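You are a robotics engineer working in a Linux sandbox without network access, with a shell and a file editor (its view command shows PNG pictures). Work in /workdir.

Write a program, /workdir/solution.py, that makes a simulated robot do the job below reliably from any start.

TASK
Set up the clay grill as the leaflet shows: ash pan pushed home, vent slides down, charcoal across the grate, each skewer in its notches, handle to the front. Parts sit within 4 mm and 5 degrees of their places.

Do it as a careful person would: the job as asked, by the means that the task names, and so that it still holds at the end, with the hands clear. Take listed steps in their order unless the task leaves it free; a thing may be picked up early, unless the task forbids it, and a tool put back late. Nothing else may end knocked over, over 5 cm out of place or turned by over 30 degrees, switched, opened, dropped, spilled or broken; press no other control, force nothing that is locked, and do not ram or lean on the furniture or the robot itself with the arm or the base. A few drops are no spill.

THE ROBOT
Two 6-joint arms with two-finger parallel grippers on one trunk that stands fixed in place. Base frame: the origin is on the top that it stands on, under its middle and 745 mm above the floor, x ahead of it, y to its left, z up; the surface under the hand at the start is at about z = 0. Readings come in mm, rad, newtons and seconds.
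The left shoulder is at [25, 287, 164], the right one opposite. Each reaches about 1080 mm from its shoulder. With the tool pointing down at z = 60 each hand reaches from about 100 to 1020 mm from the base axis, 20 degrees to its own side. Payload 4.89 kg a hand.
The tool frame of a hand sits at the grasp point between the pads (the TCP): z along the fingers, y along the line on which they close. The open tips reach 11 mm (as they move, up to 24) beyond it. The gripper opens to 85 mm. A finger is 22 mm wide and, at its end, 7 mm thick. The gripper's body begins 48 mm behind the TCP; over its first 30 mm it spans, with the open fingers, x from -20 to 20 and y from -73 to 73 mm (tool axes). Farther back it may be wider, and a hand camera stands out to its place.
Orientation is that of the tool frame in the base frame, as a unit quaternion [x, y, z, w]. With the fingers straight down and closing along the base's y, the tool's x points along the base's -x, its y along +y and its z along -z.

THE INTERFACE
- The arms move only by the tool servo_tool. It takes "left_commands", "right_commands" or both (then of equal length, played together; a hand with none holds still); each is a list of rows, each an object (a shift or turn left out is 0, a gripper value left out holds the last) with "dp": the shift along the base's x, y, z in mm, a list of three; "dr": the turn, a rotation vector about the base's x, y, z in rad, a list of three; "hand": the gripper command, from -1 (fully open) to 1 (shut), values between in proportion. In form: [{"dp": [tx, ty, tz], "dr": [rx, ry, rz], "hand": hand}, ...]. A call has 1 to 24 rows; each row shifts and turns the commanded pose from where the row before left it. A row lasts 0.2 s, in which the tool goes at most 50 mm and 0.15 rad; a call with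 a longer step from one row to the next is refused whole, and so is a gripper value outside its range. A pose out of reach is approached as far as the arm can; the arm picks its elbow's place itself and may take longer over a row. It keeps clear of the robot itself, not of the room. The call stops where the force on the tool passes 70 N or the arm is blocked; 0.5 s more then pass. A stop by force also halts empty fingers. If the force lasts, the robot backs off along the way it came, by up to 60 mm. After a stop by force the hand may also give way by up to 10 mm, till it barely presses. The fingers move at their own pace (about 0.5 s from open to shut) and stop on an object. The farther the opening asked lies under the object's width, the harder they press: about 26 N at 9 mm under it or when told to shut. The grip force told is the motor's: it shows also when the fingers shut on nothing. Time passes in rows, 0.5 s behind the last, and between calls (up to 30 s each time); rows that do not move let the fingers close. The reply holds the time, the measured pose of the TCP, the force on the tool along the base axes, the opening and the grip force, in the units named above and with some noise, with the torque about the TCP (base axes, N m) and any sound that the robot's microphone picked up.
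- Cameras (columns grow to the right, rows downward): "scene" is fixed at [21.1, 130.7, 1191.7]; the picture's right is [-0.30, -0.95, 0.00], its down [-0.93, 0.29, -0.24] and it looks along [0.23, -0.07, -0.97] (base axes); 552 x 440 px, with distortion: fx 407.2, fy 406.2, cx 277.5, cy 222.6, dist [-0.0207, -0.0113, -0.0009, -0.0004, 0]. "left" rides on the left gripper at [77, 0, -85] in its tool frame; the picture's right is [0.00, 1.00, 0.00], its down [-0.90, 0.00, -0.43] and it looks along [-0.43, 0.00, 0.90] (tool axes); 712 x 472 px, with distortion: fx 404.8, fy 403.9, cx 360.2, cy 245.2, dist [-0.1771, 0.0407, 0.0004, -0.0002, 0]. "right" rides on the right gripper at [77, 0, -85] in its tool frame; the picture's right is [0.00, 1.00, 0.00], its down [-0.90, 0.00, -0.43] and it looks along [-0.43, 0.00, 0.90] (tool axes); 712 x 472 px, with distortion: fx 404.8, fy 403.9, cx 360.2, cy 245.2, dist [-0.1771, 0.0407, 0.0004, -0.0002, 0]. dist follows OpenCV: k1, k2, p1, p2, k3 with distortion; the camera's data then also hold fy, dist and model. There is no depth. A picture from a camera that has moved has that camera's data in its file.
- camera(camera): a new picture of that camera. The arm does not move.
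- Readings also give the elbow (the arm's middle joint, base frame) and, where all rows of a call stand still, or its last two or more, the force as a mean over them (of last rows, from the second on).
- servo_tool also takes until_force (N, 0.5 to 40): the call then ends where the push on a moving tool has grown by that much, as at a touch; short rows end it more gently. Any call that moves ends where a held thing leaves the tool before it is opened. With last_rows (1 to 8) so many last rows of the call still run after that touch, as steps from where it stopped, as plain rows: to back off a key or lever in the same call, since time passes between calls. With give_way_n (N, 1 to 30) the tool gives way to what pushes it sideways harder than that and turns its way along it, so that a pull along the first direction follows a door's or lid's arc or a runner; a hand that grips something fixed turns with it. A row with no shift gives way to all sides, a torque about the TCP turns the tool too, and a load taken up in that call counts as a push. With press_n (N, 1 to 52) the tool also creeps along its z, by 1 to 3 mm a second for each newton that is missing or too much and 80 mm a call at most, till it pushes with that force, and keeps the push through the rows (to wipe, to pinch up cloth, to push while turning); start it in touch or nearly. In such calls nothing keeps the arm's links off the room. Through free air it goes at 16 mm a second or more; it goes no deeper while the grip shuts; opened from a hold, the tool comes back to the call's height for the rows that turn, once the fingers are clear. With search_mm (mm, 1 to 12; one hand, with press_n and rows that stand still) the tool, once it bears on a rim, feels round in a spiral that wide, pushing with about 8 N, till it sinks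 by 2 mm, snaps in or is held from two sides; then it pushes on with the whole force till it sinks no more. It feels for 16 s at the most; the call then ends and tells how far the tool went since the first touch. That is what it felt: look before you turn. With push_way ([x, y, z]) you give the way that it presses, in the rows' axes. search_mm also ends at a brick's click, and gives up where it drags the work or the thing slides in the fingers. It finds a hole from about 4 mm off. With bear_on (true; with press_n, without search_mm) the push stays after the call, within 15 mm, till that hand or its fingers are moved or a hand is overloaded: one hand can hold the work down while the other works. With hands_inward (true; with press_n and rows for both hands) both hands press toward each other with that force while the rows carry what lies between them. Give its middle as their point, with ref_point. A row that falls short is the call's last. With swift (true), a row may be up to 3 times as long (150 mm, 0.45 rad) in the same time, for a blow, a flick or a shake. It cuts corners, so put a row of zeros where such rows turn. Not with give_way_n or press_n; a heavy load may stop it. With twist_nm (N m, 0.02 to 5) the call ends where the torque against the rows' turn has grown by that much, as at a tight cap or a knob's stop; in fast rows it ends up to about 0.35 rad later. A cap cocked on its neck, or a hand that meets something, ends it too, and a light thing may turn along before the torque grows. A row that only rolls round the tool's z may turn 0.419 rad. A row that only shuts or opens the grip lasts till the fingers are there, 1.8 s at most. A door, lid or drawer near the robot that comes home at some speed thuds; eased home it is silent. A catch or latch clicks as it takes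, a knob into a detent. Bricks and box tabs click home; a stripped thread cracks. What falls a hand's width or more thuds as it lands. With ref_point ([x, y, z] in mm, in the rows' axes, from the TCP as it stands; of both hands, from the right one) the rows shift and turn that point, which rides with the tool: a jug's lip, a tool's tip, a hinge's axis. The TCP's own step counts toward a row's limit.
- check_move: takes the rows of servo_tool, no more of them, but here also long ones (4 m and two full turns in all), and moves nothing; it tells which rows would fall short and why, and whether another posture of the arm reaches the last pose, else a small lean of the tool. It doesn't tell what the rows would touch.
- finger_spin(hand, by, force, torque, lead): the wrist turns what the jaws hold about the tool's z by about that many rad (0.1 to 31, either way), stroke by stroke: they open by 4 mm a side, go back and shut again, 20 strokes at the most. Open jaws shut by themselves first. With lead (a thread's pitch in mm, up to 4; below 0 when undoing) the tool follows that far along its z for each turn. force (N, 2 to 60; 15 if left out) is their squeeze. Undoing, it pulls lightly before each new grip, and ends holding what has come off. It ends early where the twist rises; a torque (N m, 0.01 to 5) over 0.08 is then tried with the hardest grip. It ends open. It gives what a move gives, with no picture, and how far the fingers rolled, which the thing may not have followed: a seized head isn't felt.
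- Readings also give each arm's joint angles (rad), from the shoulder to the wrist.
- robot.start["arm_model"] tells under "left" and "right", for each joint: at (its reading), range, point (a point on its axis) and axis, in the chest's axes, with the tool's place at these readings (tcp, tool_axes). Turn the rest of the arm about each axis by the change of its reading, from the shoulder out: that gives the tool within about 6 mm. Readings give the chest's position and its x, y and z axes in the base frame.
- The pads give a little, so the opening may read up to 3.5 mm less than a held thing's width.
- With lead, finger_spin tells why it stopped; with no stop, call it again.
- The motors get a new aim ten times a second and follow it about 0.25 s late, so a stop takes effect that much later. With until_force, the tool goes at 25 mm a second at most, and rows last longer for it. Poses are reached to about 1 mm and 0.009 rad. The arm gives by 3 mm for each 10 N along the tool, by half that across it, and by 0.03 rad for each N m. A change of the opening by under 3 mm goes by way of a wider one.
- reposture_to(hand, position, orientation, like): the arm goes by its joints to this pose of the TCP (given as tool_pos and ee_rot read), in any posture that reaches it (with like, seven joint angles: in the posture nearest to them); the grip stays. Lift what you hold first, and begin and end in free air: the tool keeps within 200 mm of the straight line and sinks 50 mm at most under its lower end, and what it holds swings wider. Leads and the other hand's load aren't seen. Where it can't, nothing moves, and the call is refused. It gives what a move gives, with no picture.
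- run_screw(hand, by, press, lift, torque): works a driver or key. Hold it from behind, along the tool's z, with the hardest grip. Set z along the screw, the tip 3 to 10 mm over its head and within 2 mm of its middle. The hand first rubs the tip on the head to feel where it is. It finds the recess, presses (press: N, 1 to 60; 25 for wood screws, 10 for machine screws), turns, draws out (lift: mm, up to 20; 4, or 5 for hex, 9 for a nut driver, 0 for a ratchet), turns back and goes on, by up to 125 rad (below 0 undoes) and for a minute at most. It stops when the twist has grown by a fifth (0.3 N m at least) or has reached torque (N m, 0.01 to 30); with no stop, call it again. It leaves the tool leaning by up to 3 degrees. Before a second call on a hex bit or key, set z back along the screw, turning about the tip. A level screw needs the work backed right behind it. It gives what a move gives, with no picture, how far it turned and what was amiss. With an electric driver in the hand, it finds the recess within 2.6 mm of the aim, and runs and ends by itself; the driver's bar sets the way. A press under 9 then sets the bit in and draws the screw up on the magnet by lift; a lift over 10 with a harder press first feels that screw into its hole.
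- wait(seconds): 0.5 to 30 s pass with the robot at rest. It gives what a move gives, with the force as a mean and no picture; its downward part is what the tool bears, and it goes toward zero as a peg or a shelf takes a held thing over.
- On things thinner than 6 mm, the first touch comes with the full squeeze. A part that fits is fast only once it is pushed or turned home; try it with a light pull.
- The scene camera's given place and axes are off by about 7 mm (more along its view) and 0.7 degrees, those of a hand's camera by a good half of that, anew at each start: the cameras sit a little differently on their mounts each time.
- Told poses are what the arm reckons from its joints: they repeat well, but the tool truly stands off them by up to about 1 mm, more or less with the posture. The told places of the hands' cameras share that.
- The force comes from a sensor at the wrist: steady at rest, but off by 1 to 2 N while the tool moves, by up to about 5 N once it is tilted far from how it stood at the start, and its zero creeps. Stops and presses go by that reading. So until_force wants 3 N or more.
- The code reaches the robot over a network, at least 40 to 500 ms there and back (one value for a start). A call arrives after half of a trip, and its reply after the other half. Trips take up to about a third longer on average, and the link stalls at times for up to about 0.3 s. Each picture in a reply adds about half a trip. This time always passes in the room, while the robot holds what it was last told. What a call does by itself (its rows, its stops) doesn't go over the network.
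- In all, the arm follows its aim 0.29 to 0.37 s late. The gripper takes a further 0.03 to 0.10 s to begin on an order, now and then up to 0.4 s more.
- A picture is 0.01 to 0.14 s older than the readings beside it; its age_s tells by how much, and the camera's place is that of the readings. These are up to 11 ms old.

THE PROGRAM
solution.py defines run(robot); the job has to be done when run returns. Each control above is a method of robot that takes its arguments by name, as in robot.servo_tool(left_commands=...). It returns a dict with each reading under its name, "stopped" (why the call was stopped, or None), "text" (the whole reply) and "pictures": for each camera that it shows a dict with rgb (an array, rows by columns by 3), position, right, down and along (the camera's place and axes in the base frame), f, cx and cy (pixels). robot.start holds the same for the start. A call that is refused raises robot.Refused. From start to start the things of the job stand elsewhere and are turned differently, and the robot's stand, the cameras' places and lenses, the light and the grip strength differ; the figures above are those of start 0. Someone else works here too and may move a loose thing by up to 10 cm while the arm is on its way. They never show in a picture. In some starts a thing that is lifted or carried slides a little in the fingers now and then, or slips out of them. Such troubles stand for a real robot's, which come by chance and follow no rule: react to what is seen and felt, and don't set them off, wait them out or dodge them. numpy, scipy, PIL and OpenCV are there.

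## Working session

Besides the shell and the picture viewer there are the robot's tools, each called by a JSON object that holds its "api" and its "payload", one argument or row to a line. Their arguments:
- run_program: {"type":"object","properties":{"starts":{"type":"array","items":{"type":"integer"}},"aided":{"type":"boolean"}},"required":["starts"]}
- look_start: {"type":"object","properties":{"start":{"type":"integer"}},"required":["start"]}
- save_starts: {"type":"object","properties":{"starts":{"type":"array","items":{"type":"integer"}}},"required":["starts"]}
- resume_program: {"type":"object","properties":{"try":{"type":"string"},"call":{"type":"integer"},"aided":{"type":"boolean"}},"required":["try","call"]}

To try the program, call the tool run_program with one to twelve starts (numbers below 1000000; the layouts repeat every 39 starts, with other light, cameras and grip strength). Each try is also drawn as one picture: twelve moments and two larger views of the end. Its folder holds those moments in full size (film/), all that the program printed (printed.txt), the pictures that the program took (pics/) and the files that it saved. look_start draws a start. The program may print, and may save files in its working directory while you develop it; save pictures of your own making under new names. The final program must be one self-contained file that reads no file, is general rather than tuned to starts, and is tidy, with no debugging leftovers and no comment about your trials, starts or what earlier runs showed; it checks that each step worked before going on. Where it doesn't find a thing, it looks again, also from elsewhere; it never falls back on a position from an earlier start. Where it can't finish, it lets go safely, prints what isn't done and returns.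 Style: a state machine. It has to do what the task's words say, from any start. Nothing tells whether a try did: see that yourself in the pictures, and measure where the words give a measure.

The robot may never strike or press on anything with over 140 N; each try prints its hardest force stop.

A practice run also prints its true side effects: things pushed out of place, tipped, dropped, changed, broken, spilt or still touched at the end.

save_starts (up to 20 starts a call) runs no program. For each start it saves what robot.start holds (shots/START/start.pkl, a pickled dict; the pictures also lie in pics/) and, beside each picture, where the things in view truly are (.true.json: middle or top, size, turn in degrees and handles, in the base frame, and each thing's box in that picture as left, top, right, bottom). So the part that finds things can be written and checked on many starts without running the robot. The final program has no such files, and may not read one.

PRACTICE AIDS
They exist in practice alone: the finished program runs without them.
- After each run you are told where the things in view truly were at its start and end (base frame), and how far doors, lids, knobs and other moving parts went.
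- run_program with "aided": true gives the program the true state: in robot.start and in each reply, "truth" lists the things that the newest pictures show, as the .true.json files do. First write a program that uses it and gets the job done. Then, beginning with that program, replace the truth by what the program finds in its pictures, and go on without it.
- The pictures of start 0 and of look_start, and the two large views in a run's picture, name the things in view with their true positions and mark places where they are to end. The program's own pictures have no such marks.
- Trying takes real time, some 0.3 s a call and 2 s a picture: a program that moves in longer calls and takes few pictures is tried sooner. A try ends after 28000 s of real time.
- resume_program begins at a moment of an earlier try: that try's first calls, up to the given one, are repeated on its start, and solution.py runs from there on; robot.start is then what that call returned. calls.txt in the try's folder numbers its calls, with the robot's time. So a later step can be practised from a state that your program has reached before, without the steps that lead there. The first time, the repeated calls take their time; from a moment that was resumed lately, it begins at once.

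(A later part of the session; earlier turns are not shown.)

```bash
cd /workdir && cat dev/src/10_geometry.py dev/src/20_shapes.py
```

```text
"""Sets up the clay grill as its leaflet shows.

The hand cameras survey the table, and each part is found by fitting its outline to the
pictures. A state machine then takes the leaflet's steps in order. For each part it plans a
grip that clears the room, looks again, grips, measures the part in the hand, seats it by
touch and checks the result. Lengths are in mm, angles in rad and poses are 4 x 4 matrices.
"""
import itertools
import math
from collections import Counter, namedtuple

import cv2
import numpy as np
from scipy.linalg import block_diag
from scipy.ndimage import maximum_filter1d, uniform_filter1d
from scipy.spatial.transform import Rotation

# ------------------------------------------------------------------------------- geometry

X, Y, Z = np.eye(3)
DEG = math.pi / 180


def shift(x=0.0, y=0.0, z=0.0):
    pose = np.eye(4)
    pose[:3, 3] = x, y, z
    return pose


def turn(axis, angle):
    pose = np.eye(4)
    pose[:3, :3] = cv2.Rodrigues(np.asarray(axis, float) * angle)[0]
    return pose


def standing(x, y, yaw, z=0.0):
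    return shift(x, y, z) @ turn(Z, yaw)


def nudge(step):
    """The pose for a step of three shifts and a rotation vector."""
    return shift(*step[:3]) @ turn(step[3:6], 1.0)


def inverse(pose):
    back = np.eye(4)
    back[:3, :3] = pose[:3, :3].T
    back[:3, 3] = -pose[:3, :3].T @ pose[:3, 3]
    return back


def moved(pose, points):
    return np.asarray(points, float) @ pose[:3, :3].T + pose[:3, 3]


def yaw_of(pose):
    return math.atan2(pose[1, 0], pose[0, 0])


def wrapped(angle):
    return (angle + math.pi) % (2 * math.pi) - math.pi


def difference(start, end):
    """The shift and the rotation vector that lead from one pose to another, in base axes."""
    spin = Rotation.from_matrix(end[:3, :3] @ start[:3, :3].T).as_rotvec()
    return end[:3, 3] - start[:3, 3], spin


def apart(first, second):
    """The distance and the angle between two poses."""
    return tuple(float(np.linalg.norm(part)) for part in difference(first, second))


def between(start, end, share):
    step, spin = difference(start, end)
    pose = turn(spin, share) @ start
    pose[:3, 3] = start[:3, 3] + share * step
    return pose


def unit(vectors):
    return vectors / np.maximum(np.linalg.norm(vectors, axis=-1, keepdims=True), 1e-9)


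def beads(start, end, radius, count):
    """Balls (x, y, z, radius) strung evenly along a line."""
    share = np.linspace(0, 1, count)[:, None]
    return np.c_[(1 - share) * start + share * end, np.full(count, float(radius))]


def moved_balls(pose, balls):
    return np.c_[moved(pose, balls[:, :3]), balls[:, 3]]


def ball_gap(first, second):
    """The least distance between two sets of balls."""
    a, b = first[:, :3], second[:, :3]
    square = (a * a).sum(1)[:, None] + (b * b).sum(1) - 2 * a @ b.T
    return float((np.sqrt(square.clip(0)) - first[:, 3:] - second[:, 3]).min())


class Solid:
    """A union of boxes, each a pose and three half sizes."""

    def __init__(self, poses=(), halves=()):
        self.poses = np.array(poses, float).reshape(-1, 4, 4)
        self.halves = np.array(halves, float).reshape(-1, 3)

    def __add__(self, other):
        return Solid(np.r_[self.poses, other.poses], np.r_[self.halves, other.halves])

    def at(self, pose):
        return Solid(pose @ self.poses, self.halves)

    def grown(self, margin):
        return Solid(self.poses, self.halves + margin)

    def distances(self, points):
        """From each box to each point; below zero inside."""
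        local = (points - self.poses[:, None, :3, 3]) @ self.poses[:, :3, :3]
        over = np.abs(local) - self.halves[:, None]
        return np.sqrt((over.clip(0) ** 2).sum(2)) + over.max(2).clip(None, 0)

    def distance(self, points):
        return self.distances(points).min(0, initial=np.inf)

    def gap(self, balls, enough=40.0):
        """The least distance to a set of balls, as far as it is under what is enough."""
        low, high = (balls[:, :3] - balls[:, 3:]).min(0), (balls[:, :3] + balls[:, 3:]).max(0)
        extent = (np.abs(self.poses[:, :3, :3]) @ self.halves[:, :, None])[:, :, 0] + enough
        near = ((self.poses[:, :3, 3] + extent > low) & (self.poses[:, :3, 3] - extent < high)).all(1)
        gaps = Solid(self.poses[near], self.halves[near]).distance(balls[:, :3]) - balls[:, 3]
        return float(gaps.min(initial=enough))

    def crossed(self, eye, points, length=1.0):
        """Which lines from the eye to the points, times a length, pass through a box."""
        rays = (points - eye).T
        hit = np.zeros(len(points), bool)
        for pose, half in zip(self.poses, self.halves):
            origin = (eye - pose[:3, 3]) @ pose[:3, :3]
            scale = 1 / (pose[:3, :3].T @ rays + 1e-9)
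            first, second = (-half - origin)[:, None] * scale, (half - origin)[:, None] * scale
            enter = np.minimum(first, second).max(0).clip(0)
            hit |= enter < np.maximum(first, second).min(0).clip(None, length)
        return hit

    def skin(self, spacing):
        """Points all over the outside."""
        points = []
        for pose, half in zip(self.poses, self.halves):
            ticks = [np.linspace(-h, h, math.ceil(2 * h / spacing) + 1) for h in half]
            points.append(moved(pose, list(itertools.product(*ticks))))
        points = np.vstack(points)
        return points[self.distance(points) > -0.1]

    def edges(self):
        """The twelve edges of every box, as pairs of end points."""
        corners = np.array(list(itertools.product((-1, 1), repeat=3)))
        pairs = [(i, i + bit) for i in range(8) for bit in (1, 2, 4) if not i & bit]
        return [moved(pose, corners[list(pair)] * half)
                for pose, half in zip(self.poses, self.halves) for pair in pairs]


def box(x, y, z):
    """A box from its three ranges; a single number stands for a range about zero."""
    spans = np.array([(-s, s) if np.isscalar(s) else sorted(s) for s in (x, y, z)], float)
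    return Solid([shift(*spans.mean(1))], [(spans[:, 1] - spans[:, 0]) / 2])


def union(solids):
    return sum(solids, Solid())


def doubled(solid):
    """A solid together with its copy half a turn about z."""
    return solid + solid.at(turn(Z, math.pi))


def beam(start, end, half_width, half_depth=None, across=X):
    """A box laid along a line."""
    start, end = np.asarray(start, float), np.asarray(end, float)
    along = unit(end - start)
    side = np.cross(along, across)
    side = unit(side if np.linalg.norm(side) > 0.1 else np.cross(along, Y))
    pose = shift(*(start + end) / 2)
    pose[:3, :3] = np.c_[np.cross(side, along), side, along]
    return Solid([pose], [(half_width, half_depth or half_width, np.linalg.norm(end - start) / 2)])




# --------------------------------------------------------------------------- the things' shapes

# Ranges of brightness, redness and greenness, as logarithms and against the table's wood.
TINTS = {
    "white": ((0.45, 9), (-0.8, -0.35), (-0.15, 0.1)),
    "paper": ((-0.2, 0.8), (-0.7, -0.3), (-0.15, 0.1)),
    "steel": ((-0.3, 0.8), (-0.8, -0.42), (-0.15, 0.1)),
    "iron": ((-0.7, -0.05), (-0.8, -0.33), (-0.15, 0.1)),
    "black": ((-9, -0.6), (-1.0, -0.22), (-0.2, 0.1)),
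    "blue": ((-0.8, 0.5), (-9, -0.85), (-0.2, 0.1)),
    "green": ((-0.3, 9), (-0.6, 0.0), (0.19, 9)),
    "brown": ((-0.7, 0.3), (0.19, 9), (-0.3, 0.0)),
    "wood": ((-0.55, 0.4), (-0.15, 0.15), (-0.08, 0.08)),
}
TINT_BLUR = np.array([0.2, 0.15, 0.08])


def loop(points):
    return list(zip(points, points[1:] + points[:1]))


def tops(solid):
    """The edges round the top faces of a solid's boxes."""
    return [edge for i, edge in enumerate(solid.edges()) if i % 12 in (3, 4, 7, 10)]


def marks(edges, spacing, weight=1.0, radius=0.0, outline_only=False):
    """Rows of point, direction, length stood for, weight, signed radius and the outline flag."""
    rows = []
    for start, end in np.array(edges, float).reshape(-1, 2, 3):
        length = np.linalg.norm(end - start)
        count = max(1, round(length / spacing) - 1)
        rows += [[*(start + (end - start) * (i + 1) / (count + 1)), *unit(end - start),
                  length / (count + 1), weight, radius, outline_only] for i in range(count)]
    return np.array(rows).reshape(-1, 10)


def rod_marks(start, end, radius, spacing):
    return np.vstack([marks([(start, end)], spacing, radius=side * radius) for side in (-1, 1)])


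def ball_marks(centre, radius):
    return np.array([[*centre, math.sin(a), math.cos(a), 0, 3, 1, side * radius, False]
                     for a in np.linspace(-1, 1, 9) for side in (-1, 1)])


class Shape:
    """A kind of thing: its bulk, the edges that pictures show of it and its look from above.

    The look is a height, the size of a chart's cell and a list of patches: tint, weight, boxes.
    """

    def __init__(self, name, solid, look, creases=(), outline=1.0, spacing=4.0, extra=(),
                 height=0.0, symmetry=1, sure=0.75):
        self.name, self.solid, self.look, self.height = name, solid, look, height
        self.sure = sure
        self.turns = [turn(Z, 2 * math.pi * i / symmetry) for i in range(symmetry)]
        rows = [marks(creases, spacing), *extra]
        if outline:
            rows.append(marks(solid.edges(), spacing, outline, outline_only=True))
        self.marks = np.vstack(rows)
        self.core = solid.grown(-0.4)
        points = solid.skin(11.0)
        self.balls = np.c_[points, np.zeros(len(points))]
        self.radius = np.linalg.norm(points[:, :2], axis=1).max()

    def edges_seen(self, eye):
        """The rows of the marks that an eye sees, with round things brought to their outline."""
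        rows = self.marks.copy()
        aside = unit(np.cross(rows[:, 3:6], rows[:, :3] - eye))
        rows[:, :3] += rows[:, 8:9] * aside
        keep = (rows[:, 8] != 0) | ~self.core.crossed(eye, rows[:, :3])
        unsure = keep & (rows[:, 9] > 0)
        left, right = (self.solid.crossed(eye, rows[unsure, :3] + side * aside[unsure], 9.0)
                       for side in (-0.3, 0.3))
        keep[unsure] = left != right
        return rows[keep]


def ring(outer_x, outer_y, inner_x, inner_y, z):
    return doubled(box(outer_x, (inner_y, outer_y), z) + box((inner_x, outer_x), inner_y, z))


def make_grill():
    walls = ring(125, 67.5, 107, 49.5, (12, 115))
    inside = box(107, 49.5, (12, 28)) + doubled(box((77, 107), 49.5, (28, 60)))
    rails = doubled(box((125, 133), 30, (26.5, 70)))
    rim = tops(box(125, 67.5, (0, 115)) + box(106.6, 49.3, (0, 114)))
    look = 115, 4, [("white", 0.7, ring(125, 67.5, 107, 49.5, 1)), ("black", 0.3, box(100, 42, 1))]
    return Shape("grill", walls + inside + rails, look, rim, outline=0, symmetry=2)


def make_leaflet():
    foot, top, back = (0, -96.5, 0), (0, 96.5, 265), (0, 96.5, 0)
    solid = beam(foot, top, 210, 1) + beam(foot, back, 210, 1) + beam(top, back, 210, 1)
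    face = loop([(-210, -96.5, 0), (210, -96.5, 0), (210, 96.5, 265), (-210, 96.5, 265)])
    look = 12, 5, [("paper", 1, box(210, (-96.5, -70), 1)), ("wood", 0.6, box(210, (-118, -104), 1))]
    return Shape("leaflet", solid, look, face, outline=0, spacing=8, sure=0.5)


def make_dish():
    solid = box(80, 90, (0, 5)) + ring(82.5, 92.5, 77, 87, (0, 11))
    sides = [edge for sign in (-1, 1) for edge in (((82.5 * sign, -78, 10), (82.5 * sign, 78, 10)),
                                                  ((-68, 92.5 * sign, 10), (68, 92.5 * sign, 10)))]
    return Shape("dish", solid, (8, 4, [("blue", 1, box(80, 90, 1))]), sides, outline=0, symmetry=2)


def make_pan():
    tray, front = box(75, (-46, 72), (0, 16)), box(80, (-47, -45.8), (0, 30))
    tab = box(3.8, (-71.6, -47), (5, 27))
    walls = [box((73, 75), (-46, 72), (0, 16)), box((-75, -73), (-46, 72), (0, 16)),
             box(75, (70, 72), (0, 16)), box(75, (-46, 72), (0, 2))]
    rim = loop([(-75, -46, 16), (-75, 72, 16), (75, 72, 16), (75, -46, 16)])[:3]
    look = 16, 3, [("steel", 0.85, tray), ("black", 0.15, tab)]
    return Shape("ash pan", union(walls) + front + tab, look, rim + tops(front), outline=0.4, spacing=3,
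                 sure=0.68)


def make_slide():
    plate, tab = box((-15, -12), 25, (0, 44)), box((-12, 15), 5, (9, 33))
    look = 36, 1.5, [("steel", 1, tab + box((-15.5, -11.5), 25, 1))]
    return Shape("vent slide", plate + tab, look, tops(plate + tab), outline=0.35, spacing=2)


def make_grate():
    plate, ribs = box(105, 48, (0, 6)), doubled(box((35, 38.5), 24.5, (6, 22)))
    slots = union(box((x - 2.6, x + 2.6), 33.5, (0, 6)) for x in (-88, -66, -44, -16, 0, 16, 44, 66, 88))
    return Shape("grate", plate + ribs, (6, 3, [("iron", 1, plate)]), tops(slots), symmetry=2)


def make_log():
    solid = union(box(10.3, 42, 17.8).at(turn(Y, i * math.pi / 3)) for i in range(3))
    return Shape("log", solid, (20, 3, [("black", 1, box(20, 42, 1))]), spacing=3, height=17.8, symmetry=2)


def make_frame():
    plate = ring(129, 71.5, 107, 49.5, (12, 15))
    skirt = ring(129, 71.5, 126.5, 69, (0, 12))
    pockets = union(box((108, 127), (y - 9.6, y + 9.6), (15, 25)) for y in (-55, 55))
    look = 12, 3, [("black", 1, plate)]
    return Shape("rim frame", plate + skirt + doubled(pockets), look, symmetry=2)


def make_bar():
    ticks = -123, -72.7, -59.3, -6.7, 6.7, 59.3, 72.7, 123
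    teeth = union(box(ticks[i:i + 2], 6, (9, 16)) for i in range(0, 8, 2))
    look = 16, 2, [("steel", 1, box(123, 6, 1))]
    return Shape("notched bar", box(123, 6, (0, 9)) + teeth, look, tops(teeth), outline=0.3,
                 spacing=2.5, symmetry=2)


def make_skewer(name, tint, radius, beaded):
    food = box(radius, 39, radius)
    rows = [rod_marks((0, -105, 0), (0, -41, 0), 2, 3), rod_marks((0, 41, 0), (0, 64, 0), 2, 3),
            marks([((-2, -105, 0), (2, -105, 0))], 1)]
    if beaded:
        rows += [ball_marks((0, y, 0), radius) for y in (-26, 0, 26)]
        plan = union(box(*sizes, 1).at(shift(y=y)) for y in (-26, 0, 26) for sizes in ((12, 6), (7, 12)))
    else:
        ends = [((-7, y, 7), (7, y, 7)) for y in (-39, 39)]
        rows += [rod_marks((0, -39, 0), (0, 39, 0), radius, 3), marks(ends, 2)]
        plan = food
    solid = food.grown([-1, 0, -1]) + box(2, (-105, 72), 2)
    return Shape(name + " skewer", solid, (radius + 4, 2, [(tint, 1, plan)]), outline=0, extra=rows,
                 height=radius)


GRILL, LEAFLET, DISH, PAN, SLIDE = make_grill(), make_leaflet(), make_dish(), make_pan(), make_slide()
GRATE, LOG, FRAME, BAR = make_grate(), make_log(), make_frame(), make_bar()
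DUMPLING = make_skewer("dumpling", "white", 13, True)
LEEK = make_skewer("leek", "green", 11, False)
MEATBALL = make_skewer("meatball", "brown", 13, True)
SKEWERS = DUMPLING, LEEK, MEATBALL
```

```bash
cd /workdir && cat dev/src/30_arm.py dev/src/40_hand.py
```

```text
# -------------------------------------------------------------------------- the robot's body

FULL_GAP = 85.0
DOWN = turn(Y, math.pi)
LINK_BEADS = block_diag(*(np.linspace((1, 0), (0, 1), count) for count in (4, 4, 14, 4, 12, 5, 4, 4)))


def tip_reach(gap):
    """How far the finger tips stand beyond the grasp point; they swing on a link."""
    return math.sqrt(57.15 ** 2 - ((gap - 10) / 2) ** 2) - 32.95


def finger_joints(gap):
    """The finger tip's reach, and the ends of one finger's outer and inner link."""
    half, tip = gap / 2, tip_reach(gap)
    outer = np.array([[0, half + 24, tip - 45], [0, 56 + 0.1 * gap, -60 - 0.32 * gap]])
    inner = np.array([[0, half + 8, tip - 44], [0, 13, -70]])
    return tip, outer, inner


def finger_pads(gap):
    tip = tip_reach(gap)
    return doubled(box(11, (gap / 2, gap / 2 + 7), (tip - 37.5, tip)))


def finger_mounts(gap):
    """What carries the pads, as the hand's own camera has it in the way."""
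    tip, outer, inner = finger_joints(gap)
    back = box(7.5, (gap / 2 + 7, gap / 2 + 13.5), (tip - 40, tip - 4))
    knuckle = box(14, (gap / 2, gap / 2 + 32), (tip - 56, tip - 37))
    return doubled(back + knuckle + beam(*outer, 14, 8) + beam(*inner, 19.5, 7))


def hand_balls(gap):
    """The gripper and its camera, in the tool frame."""
    tip, outer, inner = finger_joints(gap)
    half = gap / 2
    finger = [beads([x, half + 3.5, tip - 3.5], [x, half + 3.5, tip - 34], 3.5, 6)
              for x in (-7.5, -2.5, 2.5, 7.5)]
    for side in (-1, 1):
        finger += [beads([4 * side, half + 9, tip - 11], [4 * side, half + 9, tip - 36], 4, 4),
                   beads(*(outer + 7 * side * X), 8, 5), beads(*(inner + 12 * side * X), 8, 4)]
    finger = np.vstack(finger)
    collar = [(26 * math.cos(a), 26 * math.sin(a), -114, 12) for a in np.arange(8) * math.pi / 4]
    body = [(0, 0, -68, 20), (0, 22, -85, 21), (0, -22, -85, 21), (0, 0, -138, 38),
            (81, 0, -98, 20), (52, 0, -117, 10), (-43, 0, -93, 16), (-43, 0, -110, 16)]
    return np.vstack([finger, finger * [1, -1, 1, 1], collar, body])


class Linkage:
    """Kinematics of one arm, with its elbow up and its wrist pointing outward."""

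    def __init__(self, start, name):
        model = start["arm_model"][name]
        points = np.array(model["point"])
        self.side = 1 if name == "left" else -1
        self.base = points[0] + start["chest position"]
        self.limits = np.delete(np.array(model["range"]), 2, axis=0)
        across = np.array(model["axis"][1])
        flat = points - np.outer(points @ across, across)
        self.upper, self.fore = np.linalg.norm(flat[3:5] - flat[2:4], axis=1)
        self.offset = abs((points[5] - points[0]) @ across)
        self.wrist = abs((points[6] - points[5]) @ model["axis"][5])
        self.hand = abs((model["tcp"] - points[5]) @ model["axis"][6])

    def skeleton(self, joints):
        """Elbow and wrist in the arm's plane, the ways across it and along the wrist, the tool."""
        heading = -self.side * joints[0]
        out = np.array([math.cos(heading), math.sin(heading), 0])
        across = np.array([-out[1], out[0], 0])
        leans = joints[1], joints[1] + joints[2], joints[1] + joints[2] - joints[3] + math.pi / 2
        upper, fore, along = (math.sin(lean) * out + math.cos(lean) * Z for lean in leans)
        elbow = self.base + self.upper * upper
        wrist = elbow + self.fore * fore
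        inward = -self.side * across
        under = math.cos(leans[2]) * out - math.sin(leans[2]) * Z
        tool_z = math.sin(joints[4]) * under + math.cos(joints[4]) * inward
        aside = math.cos(joints[4]) * under - math.sin(joints[4]) * inward
        tool_x = -math.cos(joints[5]) * along - math.sin(joints[5]) * aside
        tool = shift(*(wrist + self.offset * inward + self.wrist * along + self.hand * tool_z))
        tool[:3, :3] = np.c_[tool_x, np.cross(tool_z, tool_x), tool_z]
        return elbow, wrist, inward, along, tool

    def tool(self, joints):
        return self.skeleton(joints)[4]

    def solve(self, tool):
        """The joint angles for a tool pose, or None where it is out of reach."""
        tool_x, tool_z = tool[:3, 0], tool[:3, 2]
        centre = tool[:3, 3] - self.hand * tool_z - self.base
        radius = math.hypot(*centre[:2])
        if radius < self.offset + 20:
            return None
        heading = math.atan2(centre[1], centre[0]) + self.side * math.asin(self.offset / radius)
        out = np.array([math.cos(heading), math.sin(heading), 0])
        inward = self.side * np.array([out[1], -out[0], 0])
        if abs(tool_z @ inward) > 0.9:
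            return None
        bend = math.acos(tool_z @ inward)
        lean = math.atan2(-tool_z[2], tool_z @ out)
        along = math.sin(lean) * out + math.cos(lean) * Z
        wrist = centre - self.wrist * along
        far, high = wrist @ out, wrist[2]
        cosine = (far ** 2 + high ** 2 - self.upper ** 2 - self.fore ** 2) / (2 * self.upper * self.fore)
        if abs(cosine) > 0.975:
            return None
        elbow = math.acos(cosine)
        shoulder = math.atan2(far, high) - math.atan2(
            self.fore * math.sin(elbow), self.upper + self.fore * cosine)
        under = math.cos(lean) * out - math.sin(lean) * Z
        aside = math.cos(bend) * under - math.sin(bend) * inward
        joints = np.array([wrapped(-self.side * heading), shoulder, elbow,
                           shoulder + elbow - lean + math.pi / 2, bend,
                           math.atan2(-tool_x @ aside, -tool_x @ along)])
        within = (joints > self.limits[:, 0] + 0.06) & (joints < self.limits[:, 1] - 0.06)
        return joints if within.all() else None

    def links(self, joints):
        """Column, shoulder, upper arm, elbow, forearm and three wrist links: ends and radius."""
        elbow, wrist, inward, along, tool = self.skeleton(joints)
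        base, corner = self.base, wrist + self.offset * inward
        centre = corner + self.wrist * along
        return [(base - 130 * Z, base + 20 * Z, 62), (base + 40 * inward, base + 158 * inward, 60),
                (base + 138 * inward, elbow + 138 * inward, 50),
                (elbow + 27 * inward, elbow + 147 * inward, 56),
                (elbow + 7 * inward, wrist + 7 * inward, 40),
                (wrist - 13 * inward, wrist + 127 * inward, 41),
                (corner - 10 * along, centre + 10 * along, 41),
                (centre - 20 * tool[:3, 2], centre + 80 * tool[:3, 2], 41)]

    def balls(self, joints):
        """The links as balls, in groups: column and shoulder, upper arm, forearm, wrist."""
        ends = np.array([[*start, radius, *end, radius] for start, end, radius in self.links(joints)])
        return np.split(LINK_BEADS @ ends.reshape(-1, 4), (8, 22, 38))

    def solid(self, joints):
        return union(beam(start, end, radius).grown([0, 0, 0.7 * radius])
                     for start, end, radius in self.links(joints))


def joint_angles(reply, name):
    return np.delete(np.array(reply[name + "_joint angles"], float), 2)




# ------------------------------------------------------------------------------ moving a hand

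class Setback(Exception):
    """A step has not gone as planned; the job may still go on."""


class Hand:
    """One arm with its gripper and its camera."""

    def __init__(self, robot, name):
        self.robot, self.name = robot, name
        self.arm = Linkage(robot.start, name)
        self.mount = Placed(None, CAMERA_MOUNT)
        self.load = None
        self.read(robot.start)
        self.aim = self.pose

    def read(self, reply):
        self.pose = shift(*reply[self.name + "_tool_pos"])
        self.pose[:3, :3] = Rotation.from_quat(reply[self.name + "_ee_rot"]).as_matrix()
        self.joints = joint_angles(reply, self.name)
        self.gap = reply[self.name + "_finger_gap"]
        self.force = np.array(reply[self.name + "_wrist_force"])

    def send(self, rows, **options):
        reply = self.robot.servo_tool(**{self.name + "_commands": rows}, **options)
        self.read(reply)
        return reply["stopped"]

    def follow(self, path, step=40.0, spin=0.12, **options):
        """Goes through the poses. Returns why it stopped short of the last, or None."""
        poses = [self.aim]
        for goal in path:
            start = poses[-1]
            distance, angle = apart(start, goal)
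            count = max(1, math.ceil(distance / step), math.ceil(angle / spin))
            poses += [between(start, goal, (i + 1) / count) for i in range(count)]
        for first in range(0, len(poses) - 1, 24):
            part = poses[first:first + 25]
            steps = [difference(*pair) for pair in zip(part, part[1:])]
            stop = self.send([{"dp": dp.tolist(), "dr": dr.tolist()} for dp, dr in steps], **options)
            distance, angle = apart(self.pose, part[-1])
            if stop or distance > 6 or angle > 0.06:
                self.aim = self.pose
                return stop or "the arm fell short"
            self.aim = part[-1]
        return None

    def move(self, path, **options):
        """Goes through the poses, where nothing should be in the way."""
        stop = self.follow(path, **options)
        if stop:
            raise Setback(f"the {self.name} hand stopped on its way: {stop}")
        step, spin = difference(self.aim, self.pose)
        aim = turn(spin * (np.abs(spin) > 0.009), 1) @ self.aim
        aim[:3, 3] = self.aim[:3, 3] + step * (np.abs(step) > 1.0)
        self.aim = aim

    def set_gap(self, gap):
        self.send([{"hand": float(np.clip(1 - 2 * gap / FULL_GAP, -1, 1))}])

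    def balls(self, joints):
        hand = hand_balls(FULL_GAP)
        return np.vstack(self.arm.balls(joints) + [moved_balls(self.arm.tool(joints), hand[hand[:, 3] > 5])])


class Space:
    """What an arm has to keep clear of: the things in the room, the other arm and itself."""

    def __init__(self, arm, solid, other, gaps, load=None):
        self.arm, self.solid, self.other, self.load = arm, solid, other, load
        self.hand = np.vstack([hand_balls(gap) for gap in gaps])

    def clearance(self, tool):
        """The free room in mm at a tool pose. The robot won't come as near to itself as to things."""
        joints = self.arm.solve(tool)
        if joints is None:
            return -math.inf
        shoulder, upper, fore, wrist = self.arm.balls(joints)
        hand = moved_balls(tool, self.hand)
        bulk, links, root = hand[hand[:, 3] > 5], np.r_[upper, fore, wrist], np.r_[shoulder, upper]
        own = [ball_gap(bulk, upper) - 38, ball_gap(bulk, shoulder) - 20, ball_gap(wrist, root) - 36]
        if self.other is not None:
            own.append(ball_gap(np.r_[links, bulk], self.other) - 45)
            root = np.r_[root, self.other]
        free = [2 * min(own) + 2, self.solid.gap(hand), self.solid.gap(links) - 10]
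        if self.load is not None:
            load = moved_balls(tool, self.load)
            free += [self.solid.gap(load), ball_gap(load, root) - 5]
        return min(free)

    def least(self, poses, floor=0.0):
        """The least free room at some tool poses; it stops at the first that is under a floor."""
        room = math.inf
        for pose in poses:
            room = min(room, self.clearance(pose))
            if room < floor:
                break
        return room

    def passes(self, path, margin):
        """Whether the arm can follow the poses in one posture, and with that much room."""
        joints = [self.arm.solve(pose) for pose in path]
        if any(angles is None for angles in joints) or np.abs(np.diff(joints, axis=0)).max() > 0.7:
            return False
        return self.least(path[::-4] + path, margin) >= margin

    def route(self, start, end, margin=18.0):
        """The lowest clear way between two tool poses, as up to three legs, or None."""
        base = self.arm.base
        tight = [min(self.clearance(pose) - 1, 6) for pose in (start, end)]
        for rise, radius in itertools.product((None, 0, 25, 60, 110, 180, 280), (0, 340, 420)):
            height = -math.inf if rise is None else max(start[2, 3], end[2, 3]) + rise
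            ends = [raised(pose, base, height, radius) for pose in (start, end)]
            legs = [straight(start, ends[0]), straight(ends[1], end)]
            if not all(len(leg) == 1 or self.passes(leg, room) for leg, room in zip(legs, tight)):
                continue
            for middle in swings(base, *ends):
                if self.passes(middle, margin):
                    return [leg[1:] for leg in (legs[0], middle, legs[1]) if len(leg) > 1]
        return None


def raised(pose, base, height, radius):
    """A pose brought up to a height and out to a distance from the arm's column."""
    out = pose[:2, 3] - base[:2]
    out = unit(out) * max(0.0, radius - np.linalg.norm(out))
    return shift(*out, max(0.0, height - pose[2, 3])) @ pose


def straight(start, end, step=20.0):
    count = math.ceil(apart(start, end)[0] / step - 1e-6)
    return [start] + [between(start, end, (i + 1) / count) for i in range(count)]


def twist_of(tool):
    x, y, z, w = Rotation.from_matrix((tool @ DOWN)[:3, :3]).as_quat()
    return wrapped(2 * math.atan2(z, w))


def swings(base, start, end):
    """Ways round the arm's column, with the tool turning either way; a level load stays level."""
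    polar = np.array([(math.hypot(*out[:2]), math.atan2(out[1], out[0]), out[2])
                      for out in (start[:3, 3] - base, end[:3, 3] - base)])
    twists = twist_of(start), twist_of(end)
    leans = [turn(Z, -twist) @ pose for twist, pose in zip(twists, (start, end))]
    reach, heading, height = polar[1] - polar[0]
    length = math.hypot(reach, heading * polar[:, 0].max(), height)
    short = wrapped(twists[1] - twists[0])
    for spin in (short, short - math.copysign(2 * math.pi, short)):
        count = max(1, math.ceil(length / 28), math.ceil((abs(spin) + apart(*leans)[1]) / 0.115))
        path = []
        for share in np.linspace(0, 1, count + 1):
            far, way, high = polar[0] + share * (polar[1] - polar[0])
            pose = turn(Z, twists[0] + share * spin) @ between(*leans, share)
            pose[:3, 3] = base + (far * math.cos(way), far * math.sin(way), high)
            path.append(pose)
        yield path
```

```bash
cd /workdir && cat dev/src/50_vision.py
```

```text
# ------------------------------------------------------------------------------------- seeing

CAMERA_MOUNT = shift(76.7, 0, -84.4) @ turn(Y, -math.asin(0.4302)) @ turn(Z, math.pi / 2)


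class Placed:
    """A thing with its pose: in the base frame or, while a hand holds it, in the tool frame."""

    def __init__(self, shape, pose, held=False):
        self.shape, self.pose, self.held = shape, pose, held

    def solid(self):
        return self.shape.solid.at(self.pose)

    def pivot(self):
        """The frame in which the pose is corrected."""
        return np.eye(4) if self.held else shift(*self.pose[:3, 3])

    def correct(self, step):
        self.pose = self.pivot() @ nudge(step) @ inverse(self.pivot()) @ self.pose


class View:
    """A picture of a hand camera, with what of the robot stood in its way."""

    def __init__(self, picture, position, mount, gap, arms):
        self.rgb = cv2.GaussianBlur(picture["rgb"].astype(np.float32), (0, 0), 0.6)
        self.focus, self.centre = (picture["f"], picture["fy"]), (picture["cx"], picture["cy"])
        self.bend = picture["dist"][:4]
        axes = Rotation.from_matrix(np.c_[picture["right"], picture["down"], picture["along"]])
        self.tool = shift(*position)
        self.tool[:3, :3] = axes.as_matrix() @ CAMERA_MOUNT[:3, :3].T
        self.mount, self.gap = mount, gap
        self.fingers = (finger_pads(gap) + finger_mounts(gap)).at(self.tool)
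        self.arms = arms
        self.colours = None

    def camera(self):
        return self.tool @ self.mount.pose

    def eye(self):
        return self.camera()[:3, 3]

    def project(self, points):
        """The pixels of points, and which of them lie in the picture."""
        local = moved(inverse(self.camera()), points)
        x, y = local[:, :2].T / np.maximum(local[:, 2], 1.0)
        k1, k2, p1, p2 = self.bend
        square = x * x + y * y
        scale = 1 + k1 * square + k2 * square ** 2
        bent = np.c_[x * scale + 2 * p1 * x * y + p2 * (square + 2 * x * x),
                     y * scale + 2 * p2 * x * y + p1 * (square + 2 * y * y)]
        pixels = bent * self.focus + self.centre
        size = np.array(self.rgb.shape[1::-1])
        return pixels, (local[:, 2] > 20) & (pixels > 3).all(1) & (pixels < size - 4).all(1)

    def hidden(self, points, solid):
        return (self.fingers.grown(1.5) + self.arms + solid).crossed(self.eye(), points)

    def colour_map(self):
        """Brightness, redness and greenness of each pixel against the table's wood."""
        if self.colours is None:
            level = np.log(self.rgb + 0.04 * np.percentile(self.rgb, 75))
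            colours = level @ np.float32([[1 / 3, 1, -0.5], [1 / 3, 0, 1], [1 / 3, -1, -0.5]])
            some = colours[:300:3, ::3].reshape(-1, 3)
            warm = (some[:, 1] > 0.33) & (np.abs(some[:, 2]) < 0.2)
            self.colours = colours - np.median(some[warm] if warm.any() else some, axis=0)
        return self.colours


def sample(image, pixels):
    pixels = pixels.astype(np.float32)
    return cv2.remap(image, pixels[..., 0], pixels[..., 1], cv2.INTER_LINEAR,
                     borderMode=cv2.BORDER_REPLICATE)


def tinted(colours, tint):
    """How far colours are of a tint, from 0 to 1."""
    low, high = np.array(TINTS[tint]).T
    off = np.maximum(low - colours, colours - high) / TINT_BLUR
    return (1 - off.max(-1)).clip(0, 1).astype(np.float32)


class Chart:
    """The pictures laid onto a level plane, each spot from the camera most nearly above it."""

    def __init__(self, views, area, height, cell, solid):
        (x0, x1), (y0, y1) = area
        self.cell = cell
        self.spots = np.dstack(np.meshgrid(np.arange(x0, x1, cell), np.arange(y0, y1, cell), [height]))
        size, thin = self.spots.shape[:2], max(1, round(7 / cell))
        coarse = self.spots[::thin, ::thin]
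        self.colours, best = np.zeros((*size, 3), np.float32), np.zeros(size)
        for view in views:
            rays = coarse - view.eye()
            merit = -rays[..., 2] / np.linalg.norm(rays, axis=2) ** 2
            merit *= view.project(coarse.reshape(-1, 3))[1].reshape(merit.shape)
            merit[merit > 0] *= ~view.hidden(coarse[merit > 0], solid)
            merit = cv2.erode(merit, np.ones((2, 2)), anchor=(0, 0))
            merit = merit.repeat(thin, 0).repeat(thin, 1)[:size[0], :size[1]]
            better = merit > best
            pixels = np.zeros((*size, 2))
            pixels[better] = view.project(self.spots[better])[0]
            self.colours[better] = sample(view.colour_map(), pixels)[better]
            best[better] = merit[better]
        self.seen = best > 0

    def share(self, tint):
        return np.where(self.seen, tinted(self.colours, tint), np.float32(0.25))

    def matches(self, look, symmetry, count):
        """The best places for a look, as pairs of score and pose."""
        reach = max(np.linalg.norm(np.array(solid.edges())[..., :2], axis=2).max() for *_, solid in look)
        ticks = np.arange(-math.ceil(reach / self.cell + 7), math.ceil(reach / self.cell + 8)) * self.cell
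        plane = np.dstack(np.meshgrid(ticks, ticks, [0.0]))
        stencils = []
        for tint, weight, solid in look:
            flat = Solid(solid.poses, solid.halves + 999 * Z)
            distance = flat.distance(plane.reshape(-1, 3)).reshape(plane.shape[:2])
            inside = (0.5 - distance / self.cell).clip(0, 1)
            stencil = inside / inside.sum()
            if tint != "wood":
                around = (distance > 1.5 * self.cell) & (distance < 6 * self.cell)
                stencil -= around / around.sum()
            stencils.append((self.share(tint), (weight * stencil).astype(np.float32)))
        steps = math.ceil(2 * math.pi / symmetry * reach / (2.2 * self.cell))
        best, yaws = np.full(self.seen.shape, -1, np.float32), np.zeros(self.seen.shape)
        middle = (len(ticks) // 2,) * 2
        for yaw in np.arange(steps) * 2 * math.pi / symmetry / steps:
            spin = cv2.getRotationMatrix2D(middle, -yaw / DEG, 1)
            score = sum(cv2.filter2D(share, -1, cv2.warpAffine(stencil, spin, stencil.shape))
                        for share, stencil in stencils)
            yaws[score > best] = yaw
            best = np.maximum(best, score)
        found = []
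        for _ in range(count):
            row, column = np.unravel_index(best.argmax(), best.shape)
            found.append((float(best[row, column]), standing(*self.spots[row, column, :2], yaws[row, column])))
            cv2.circle(best, (int(column), int(row)), round(24 / self.cell), -1, -1)
        return found


class Trace:
    """How strong the picture's edges are across each edge mark of a thing, within a reach."""

    STEP = 0.5

    def __init__(self, view, thing, solid, spread):
        parent = view.tool if thing.held else np.eye(4)
        pose, eye = parent @ thing.pose, view.eye()
        rows = thing.shape.edges_seen(moved(inverse(pose), eye))
        points, ways = moved(pose, rows[:, :3]), rows[:, 3:6] @ pose[:3, :3].T
        pixels, keep = view.project(points)
        if thing.shape is not PADS:
            keep[keep] = ~view.hidden(points[keep], Solid() if thing.held else solid)
        rows, points, ways, pixels = rows[keep], points[keep], ways[keep], pixels[keep]
        along = view.project(points + ways)[0] - pixels
        self.weights = rows[:, 7] * (np.linalg.norm(along, axis=1) * rows[:, 6] / 4).clip(0, 1)
        along = unit(along)
        across = along[:, ::-1] * (-1, 1)
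        pull = np.stack([((view.project(points + 0.1 * axis)[0] - pixels) * across).sum(1) / 0.1
                         for axis in (X, Y, Z)], axis=1)
        self.slopes = {}
        for item, frame, sign in ((thing, parent @ thing.pivot(), 1), (view.mount, view.tool @ view.mount.pivot(), -1)):
            moments = np.cross(points - frame[:3, 3], pull)
            self.slopes[item] = sign * np.c_[pull @ frame[:3, :3], moments @ frame[:3, :3]]
        swing = np.linalg.norm(self.slopes[thing] * spread, axis=1).max(initial=0)
        self.reach = math.ceil(min(5 + 2.2 * swing, 90))
        self.pixels, self.across, self.rows = pixels, across, rows
        if len(points):
            self.measure(view.rgb, along)

    def measure(self, rgb, along):
        offsets = np.arange(-self.reach - 1.5, self.reach + 1.6, self.STEP)
        line = self.pixels[:, None] + offsets[:, None] * self.across[:, None]
        profile = sum(sample(rgb, line + step * along[:, None]) for step in (-2.4, -1.2, 0, 1.2, 2.4)) / 5
        change = profile[:, 4:] - profile[:, :-4]
        level = uniform_filter1d(profile, 25, axis=1)[:, 2:-2] + 10
        shading = (change * unit(level)).sum(2)
        contrast = np.sqrt(shading ** 2 + 9 * ((change ** 2).sum(2) - shading ** 2).clip(0))
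        before, middle, after = contrast[:, :-2], contrast[:, 1:-1], contrast[:, 2:]
        peak = (middle > before) & (middle >= after)
        fine = 0.5 * (before - after) / np.minimum(before - 2 * middle + after, -1e-6)
        self.places = offsets[3:-3] + self.STEP * fine * peak
        relative = middle / np.linalg.norm(level[:, 1:-1], axis=2)
        self.strength = peak * relative ** 2 / (relative ** 2 + 0.09 ** 2)

    def scores(self, offsets, blur):
        """The edge strength met by each column of offsets."""
        width = 2 * round(blur / self.STEP) + 1
        table = uniform_filter1d(maximum_filter1d(self.strength, width, axis=1), width, axis=1)
        table[:, [0, -1]] = table.mean(1, keepdims=True)
        columns = ((offsets + self.reach) / self.STEP + 0.5).astype(int).clip(0, table.shape[1] - 1)
        return self.weights @ np.take_along_axis(table, columns, axis=1)

    def nearest(self, offsets, width):
        """For each mark, the way to the likeliest edge and how far it can be trusted."""
        misses = self.places - offsets[:, None]
        trust = self.strength * np.exp(-0.5 * (misses / width) ** 2)
        best = trust.argmax(1)[:, None]
        return (np.take_along_axis(table, best, axis=1)[:, 0] for table in (misses, trust))


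def traces(views, thing, solid, spread=0.0):
    found = [Trace(view, thing, solid, spread) for view in views]
    return [trace for trace in found if trace.weights.sum() > 0.5]


def rough_fit(views, thing, solid, spread):
    """Moves a thing to where most of its edges are met, by a narrowing random search."""
    found = traces(views, thing, solid, spread)
    if not found:
        return
    random = np.random.default_rng(0)
    total = sum(trace.weights.sum() for trace in found)
    swing = max(trace.reach for trace in found) - 5
    best, scale = np.zeros((1, 6)), 1.1
    while True:
        steps = np.r_[best, best[random.integers(len(best), size=900)] + scale * random.normal(size=(900, 6))]
        steps *= spread > 0
        blur = max(0.7, 0.11 * scale * swing)
        score = sum(trace.scores(trace.slopes[thing] @ (steps * spread).T, blur) for trace in found)
        best = steps[np.argsort(0.004 * (steps ** 2).sum(1) - score / total)[:25]]
        if scale * swing < 1.5:
            break
        scale *= 0.45
    thing.correct(best[0] * spread)


def fine_fit(sights, spreads, widths=(1.6, 1.0)):
    """Adjusts poses and camera mounts, each within its spread, till the edges match."""
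    items = list(spreads)
    spread = np.concatenate([spreads[item] for item in items])
    done = np.zeros(len(spread))
    for width in widths:
        found = [trace for sight in sights for trace in traces(*sight)]
        slopes = [np.hstack([trace.slopes.get(item, np.zeros((len(trace.weights), 6))) for item in items])
                  * spread for trace in found]
        step = np.zeros(len(spread))
        for _ in range(5):
            stiffness, push = np.eye(len(spread)), -(done + step)
            for trace, slope in zip(found, slopes):
                misses, trust = trace.nearest(slope @ step, width)
                weighted = slope.T * trust * trace.weights
                stiffness, push = stiffness + weighted @ slope, push + weighted @ misses
            step += np.linalg.solve(stiffness, push)
        done += step
        for item, part in zip(items, (step * spread).reshape(-1, 6)):
            item.correct(part)


def support(views, thing, solid):
    """The share of a thing's edges that the pictures bear out, and how many of them are in view."""
    met = total = 0.0
    for trace in traces(views, thing, solid):
        _, trust = trace.nearest(np.zeros(len(trace.weights)), 1.3)
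        met += trace.weights @ (trust / 0.6).clip(0, 1)
        total += trace.weights.sum()
    return met / (total + 3), total


def spread_of(sideways, spin, rise=0.0, tilt=0.0):
    return np.array([sideways, sideways, rise, tilt * DEG, tilt * DEG, spin * DEG])


def locate(views, thing, solid, spread):
    """Fits one thing to the pictures and returns its support."""
    rough_fit(views, thing, solid, spread)
    fine_fit([(views, thing, solid)], {thing: spread})
    return support(views, thing, solid)[0]


def make_pads():
    tip, inner = tip_reach(FULL_GAP), FULL_GAP / 2
    lines = [((11, side * y, tip - 34), (11, side * y, tip - 5)) for side in (-1, 1) for y in (inner, inner + 7)]
    lines += [((-7, side * inner, tip), (7, side * inner, tip)) for side in (-1, 1)]
    lines += [((-11, side * inner, tip - 30), (-11, side * inner, tip - 5)) for side in (-1, 1)]
    return Shape("finger pads", finger_pads(FULL_GAP), None, lines, outline=0, spacing=1.5)


PADS = make_pads()


def search(views, shape, area, solid, count=1, ground=lambda pose: 0.0):
    """Up to so many things of a shape that stand in an area, the surest first."""
    height, cell, patches = shape.look
    skewer = shape in SKEWERS
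    found = []
    chart = Chart(views, area, height, cell, solid)
    for score, pose in chart.matches(patches, 2 if skewer else len(shape.turns), count + 3):
        for flip in range(1 + skewer) if score > 0.45 else ():
            thing = Placed(shape, pose @ standing(0, 0, flip * math.pi, ground(pose) + shape.height))
            spread = spread_of(1.3 * cell, 40 * cell / shape.radius + 0.5, 1.5 * skewer)
            backing = locate(views, thing, solid, spread)
            if backing > shape.sure:
                found.append((score + 2 * backing, thing))
    things = []
    for _, thing in sorted(found, key=lambda pair: -pair[0]):
        if all(other.solid().gap(moved_balls(thing.pose, shape.balls)) > 0 for other in things):
            things.append(thing)
    return things[:count]


def station(eye, target, heading):
    """The tool pose with the camera at an eye, looking at a target, its fingers on one side."""
    along = unit(np.subtract(target, eye))
    right = unit(np.cross([math.cos(heading), math.sin(heading), 0], along))
    camera = shift(*eye)
    camera[:3, :3] = np.c_[right, np.cross(along, right), along]
    return camera @ inverse(CAMERA_MOUNT)
```

```bash
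cd /workdir && cat dev/src/60_plan.py; cat dev/vlib.py
```

```text
# ------------------------------------------------------------------------------ grips and goals

Grip = namedtuple("Grip", "tool width opening cost final")
Goal = namedtuple("Goal", "name shape place entry push short side", defaults=(5.0, 2.5, (0, 0)))
Plan = namedtuple("Plan", "cost thing hand grip goal poses")
STANDOFF, LIFT = 70.0, 22.0


def grips_at(shape, tip, yaw, pitches, width, best=0, cost=0.0, final=True, roll=0, spare=(22, 10)):
    """Grips whose lowest finger corner is at a point; the pitch turns them about the closing line.

    With yaw 0 they close along y, the camera on the side of -x, and a pitch above 0 leans the
    hand toward +x. Only a final grip lets the camera see enough of the part to seat it.
    """
    grips = []
    for pitch, extra in itertools.product(pitches, spare):
        lean, opening = pitch * DEG, min(width + extra, FULL_GAP)
        corner = 4 + 7 * (math.cos(lean) + abs(math.sin(lean)))
        tool = (shift(*tip) @ turn(Z, yaw * DEG) @ turn(X, roll * DEG) @ shift(z=corner) @ turn(Y, lean)
                @ DOWN @ shift(z=11 - tip_reach(width)))
        if shape.solid.gap(moved_balls(tool, hand_balls(opening))) > 1.5:
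            price = cost + abs(pitch - best) / 10 + 2 * (extra != spare[0])
            grips += [Grip(spin @ tool, width, opening, price, final) for spin in shape.turns]
    return grips


def skewer_grips(shape):
    tip = 0, -80, -8
    return (grips_at(shape, tip, -90, (0, 10, 20, 30), 4, best=20, spare=(18, 11))
            + grips_at(shape, tip, 90, (-15, 0, 15), 4, cost=4, spare=(18, 11))
            + grips_at(shape, tip, -90, (-30, -15), 4, cost=3, spare=(18, 11)))


GRIPS = {
    GRILL: grips_at(GRILL, (0, -58.5, 78), 0, (0,), 18, spare=(26,))
    + grips_at(GRILL, (0, -58.5, 78), 180, (0,), 18, spare=(26,)),
    PAN: grips_at(PAN, (0, -63, 3), -90, (22, 26, 30, 35, 40), 7.6, best=30)
    + grips_at(PAN, (0, -63, 3), -90, (-10, 0, 10), 7.6, final=False)
    + grips_at(PAN, (0, -63, 3), 90, (-30, -15, 0, 10), 7.6, final=False),
    SLIDE: grips_at(SLIDE, (6, 0, 8), 0, (20, 25, 30, 35), 10, best=25, spare=(18, 10))
    + grips_at(SLIDE, (8, 0, 8), 0, (-15, 0, 10), 10, final=False)
    + grips_at(SLIDE, (8, 0, 8), 180, (-30, -15, 0, 15), 10, final=False)
    + [grip for y in (-18, 18) for yaw in (-90, 90)
       for grip in grips_at(SLIDE, (-13.5, y, 22), yaw, (-20, 0, 20), 3, cost=2, final=False, spare=(14,))],
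    GRATE: grips_at(GRATE, (0, 0, 8), 90, (-20, -10, 0, 10, 20), 77, spare=(8,)),
    LOG: grips_at(LOG, (0, 0, -5.5), 90, (-20, -10, 0, 10, 20, 30), 41)
    + grips_at(LOG, (0, 0, -13), 90, (-45, -30, -15, 0, 15, 30, 45), 41, final=False)
    + [grip for roll in (-30, 30)
       for grip in grips_at(LOG, (0, 0, -1), 90, (-20, 0, 20), 35.6, cost=3, final=False, roll=roll, spare=(10,))],
    FRAME: [grip for side in (-1, 1)
            for grip in grips_at(FRAME, (-8 * side, -60.5, 4), 90 - 90 * side, (20, 28, 35), 22, best=28)],
    BAR: [grip for yaw, x in ((0, -25), (180, 25))
          for grip in grips_at(BAR, (x, 0, 3), yaw, (0, 15, 25, 32), 12, best=25, spare=(18, 10))],
    **{shape: skewer_grips(shape) for shape in SKEWERS},
}


def from_above(height):
    return ((0, 0, height),)


def slide_goal(name, side):
    entry = (8 * side, 0, 54), (0, 0, 46)
    return Goal(name, SLIDE, standing(140.5 * side, 0, (1 - side) * math.pi / 2, 30), entry, side=(side, 0))


# The leaflet's steps. Places are in the grill's frame: x to the right from its front, y back.
STEPS = [
    [Goal("ash pan", PAN, shift(0, -21.5, 28), ((0, -132, 3.5), (0, -20, 2)), push=9, side=(0, -1))],
    [slide_goal("right vent slide", 1), slide_goal("left vent slide", -1)],
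    [Goal("grate", GRATE, shift(z=60), from_above(72), push=8)],
    [Goal(name + " log", LOG, shift(x, 0, 83.8), from_above(68), short=6 if x else 2.5)
     for name, x in (("left", -66), ("right", 66), ("middle", 0))],
    [Goal("rim frame", FRAME, shift(z=103), from_above(30), short=7)],
    [Goal(name + " bar", BAR, shift(0, y, 118), from_above(28)) for name, y in (("back", 55), ("front", -55))],
    [Goal(shape.name, shape, shift(x, 0, 130), from_above(30), push=4, short=3.5)
     for shape, x in zip(SKEWERS, (-66, 0, 66))],
]

# Where nothing loose may stand while a part goes in, in the grill's frame.
LANES = {PAN: box(92, (-250, -68), (22, 130)), SLIDE: doubled(box((125, 178), 40, (24, 130)))}


def entry_poses(goal, base):
    """The part's poses from the first point of its entry to its place."""
    return [base @ shift(*step) @ goal.place for step in (*goal.entry, (0, 0, 0))]


def release_gap(grip):
    return min(grip.width + 7, FULL_GAP)


def backed(tool, distance=STANDOFF):
    return tool @ shift(z=-distance)


def pick_room(arm, solid, thing, grip):
    """The free room of a grip on a thing, and the tool poses that belong to it."""
    tool = thing.pose @ grip.tool
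    poses = [tool, backed(tool, 15), backed(tool, 40), shift(z=LIFT) @ tool, backed(tool)]
    room = Space(arm, solid, None, (grip.width, grip.opening)).least(poses[:4])
    if room > 0:
        room = min(room, Space(arm, solid + thing.solid(), None, (FULL_GAP,)).clearance(poses[4]))
    return room, poses


def place_room(arm, solid, loose, grip, goal, base):
    """The free room for a grip on the way into a goal; the part itself only minds loose things."""
    parts = entry_poses(goal, base)
    parts[-1] = shift(z=goal.short - 1 if goal.short > 5 else 0) @ parts[-1]
    way = [pose for pair in zip(parts, parts[1:]) for pose in straight(*pair, 35)][::-1]
    poses = [part @ grip.tool for part in way] + [backed(parts[-1] @ grip.tool)]
    room = Space(arm, solid, None, (grip.width, release_gap(grip))).least(poses, -3.0)
    return min(room, *(loose.gap(moved_balls(part, goal.shape.balls)) for part in way)), poses


def crowding(room):
    """The cost of having little room."""
    return 12 / (1 + room)
import pickle,glob,time,sys
from sol import *
np.set_printoptions(precision=2,suppress=True,linewidth=170)
NAMES={'clay grill':GRILL,'ash pan':PAN,'fire grate':GRATE,'charcoal log':LOG,'rim frame':FRAME,'notched bar':BAR,'vent slide':SLIDE,'dumpling skewer':DUMPLING,'leek skewer':LEEK,'meatball skewer':MEATBALL,'square dish':DISH,'leaflet':LEAFLET}
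def true_pose(t):
    s=NAMES[t['name']];P=standing(*t['centre'][:2],t['yaw']*DEG,t['foot_top_z'][0]+s.height)
    return P@shift(y=16.5) if 'skewer' in t['name'] else P
def load(f):
    d=pickle.load(open(f,'rb'));K={h:Linkage(d['start'],h) for h in('left','right')}
    M={h:Placed(None,CAMERA_MOUNT) for h in K};V=[]
    for p in d['pics']:
        v=View(p['pic'],p['tool'][:3,3],M[p['hand']],p['gap'],union(K[h].solid(p['joints'][h]) for h in K)+box(45,45,(0,1200)))
        v.tag,v.hand=p['tag'],p['hand'];V.append(v)
    T=[Placed(NAMES[t['name']],true_pose(t)) for t in d['truth'] if t['name'] in NAMES]
    return V,M,T
def overlay(v,things,sc=1.0,crop=None,gamma=0.7):
    im=v.rgb[:,:,::-1];im=(255*(im/np.percentile(im,99.5)).clip(0,1)**gamma).astype(np.uint8);im=cv2.resize(im,None,fx=sc,fy=sc,interpolation=cv2.INTER_CUBIC)
    for t in things:
        for tr in traces([v],t,union(o.solid() for o in things if o is not t and not o.held)):
            m,trust=tr.nearest(np.zeros(len(tr.weights)),1.3)
            for u,k in zip((tr.pixels+0.5)*sc-0.5,trust): cv2.circle(im,(int(round(u[0])),int(round(u[1]))),1 if sc>1.4 else 0,(0,255,0) if k>0.35 else (0,0,255),-1)
    im=im[::-1,::-1]
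    if crop: im=im[int(crop[1]*sc):int(crop[3]*sc),int(crop[0]*sc):int(crop[2]*sc)]
    return im.copy()
def err(t,ref):
    best=None
    for S in t.shape.turns:
        d,r=difference(ref.pose,t.pose@S)
        if best is None or np.linalg.norm(r)<np.linalg.norm(best[1]): best=(d,r)
    return np.r_[best[0],best[1]/DEG]
def calibrate(V,M,g0):
    G={}
    for h in M:
        W=[v for v in V if v.hand==h];pads=Placed(PADS,np.eye(4),True)
        rough_fit(W[:3],pads,Solid(),np.array([2.5,2.5,3,0,0,0]));M[h].correct(np.r_[-pads.pose[:3,3],0,0,0]);pads.pose=np.eye(4)
        g=Placed(GRILL,g0.pose);rough_fit(W,g,Solid(),spread_of(4,2))
        fine_fit([(W,g,Solid()),(W[-1:],pads,Solid())],{g:spread_of(5,2,0.3),M[h]:spread_of(3,.4,3,.4)},(4,2.5,1.6,1,1))
        G[h]=g
    return G
def edge_offsets(items,width=2.0,show=10):
    """items: (views,thing,solid); per straight edge (folded by symmetry) the offset in mm in the thing's frame"""
    acc={}
    for W,t,solid in items:
        for v in W:
            for tr in traces([v],t,solid,1e-9):
                m,k=tr.nearest(np.zeros(len(tr.weights)),width)
                S=tr.slopes[t][:,:3]@t.pose[:3,:3]
                for row,s,mi,ki,w in zip(tr.rows,S,m,k,tr.weights):
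                    ax=np.abs(row[3:6]).argmax();p=row[:3].copy();sg=np.where(p<0,-1,1)
                    if row[8]!=0: continue
                    if len(t.shape.turns)==1 and t.shape is not PADS:
                        sg[{PAN:1,SLIDE:0}.get(t.shape,1)]=1
                    if t.shape is PADS: sg[0]=sg[2]=1
                    p=p*sg;p[ax]=np.nan
                    acc.setdefault(tuple('.' if np.isnan(x) else round(float(x),1) for x in p),[]).append([*(s*sg),mi,ki*w,w])
    for key,A in sorted(acc.items(),key=lambda kv:-len(kv[1]))[:show]:
        A=np.array(A);S=A[:,:3].copy();S[:,key.index('.')]=0;w=A[:,4]
        x=np.zeros(3)
        for _ in range(5):
            ww=w/(1+((A[:,3]-S@x)/0.6)**2);x=np.linalg.solve(S.T@(S*ww[:,None])+np.eye(3)*3,S.T@(ww*A[:,3]))
        print('   ',key,len(A),'trust',round(w.sum()/A[:,5].sum(),2),'offset',x,'res',round(float(np.median(abs(A[:,3]-S@x))),2))
def load_old(files):
    M={h:Placed(None,CAMERA_MOUNT) for h in('left','right')};V=[];T={}
    for f,h in files:
        d=pickle.load(open(f,'rb'));s=d['state']
        v=View(d['pic'],s[h+'_tool_pos'],M[h],s[h+'_finger_gap'],Solid());v.tag=f.split('/')[-1][:-4];v.hand=h;V.append(v)
        for t in d['truth']:
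            if t['name'] in NAMES: T[(t['name'],tuple(t['centre']))]=Placed(NAMES[t['name']],true_pose(t))
    return V,M,list(T.values())
```

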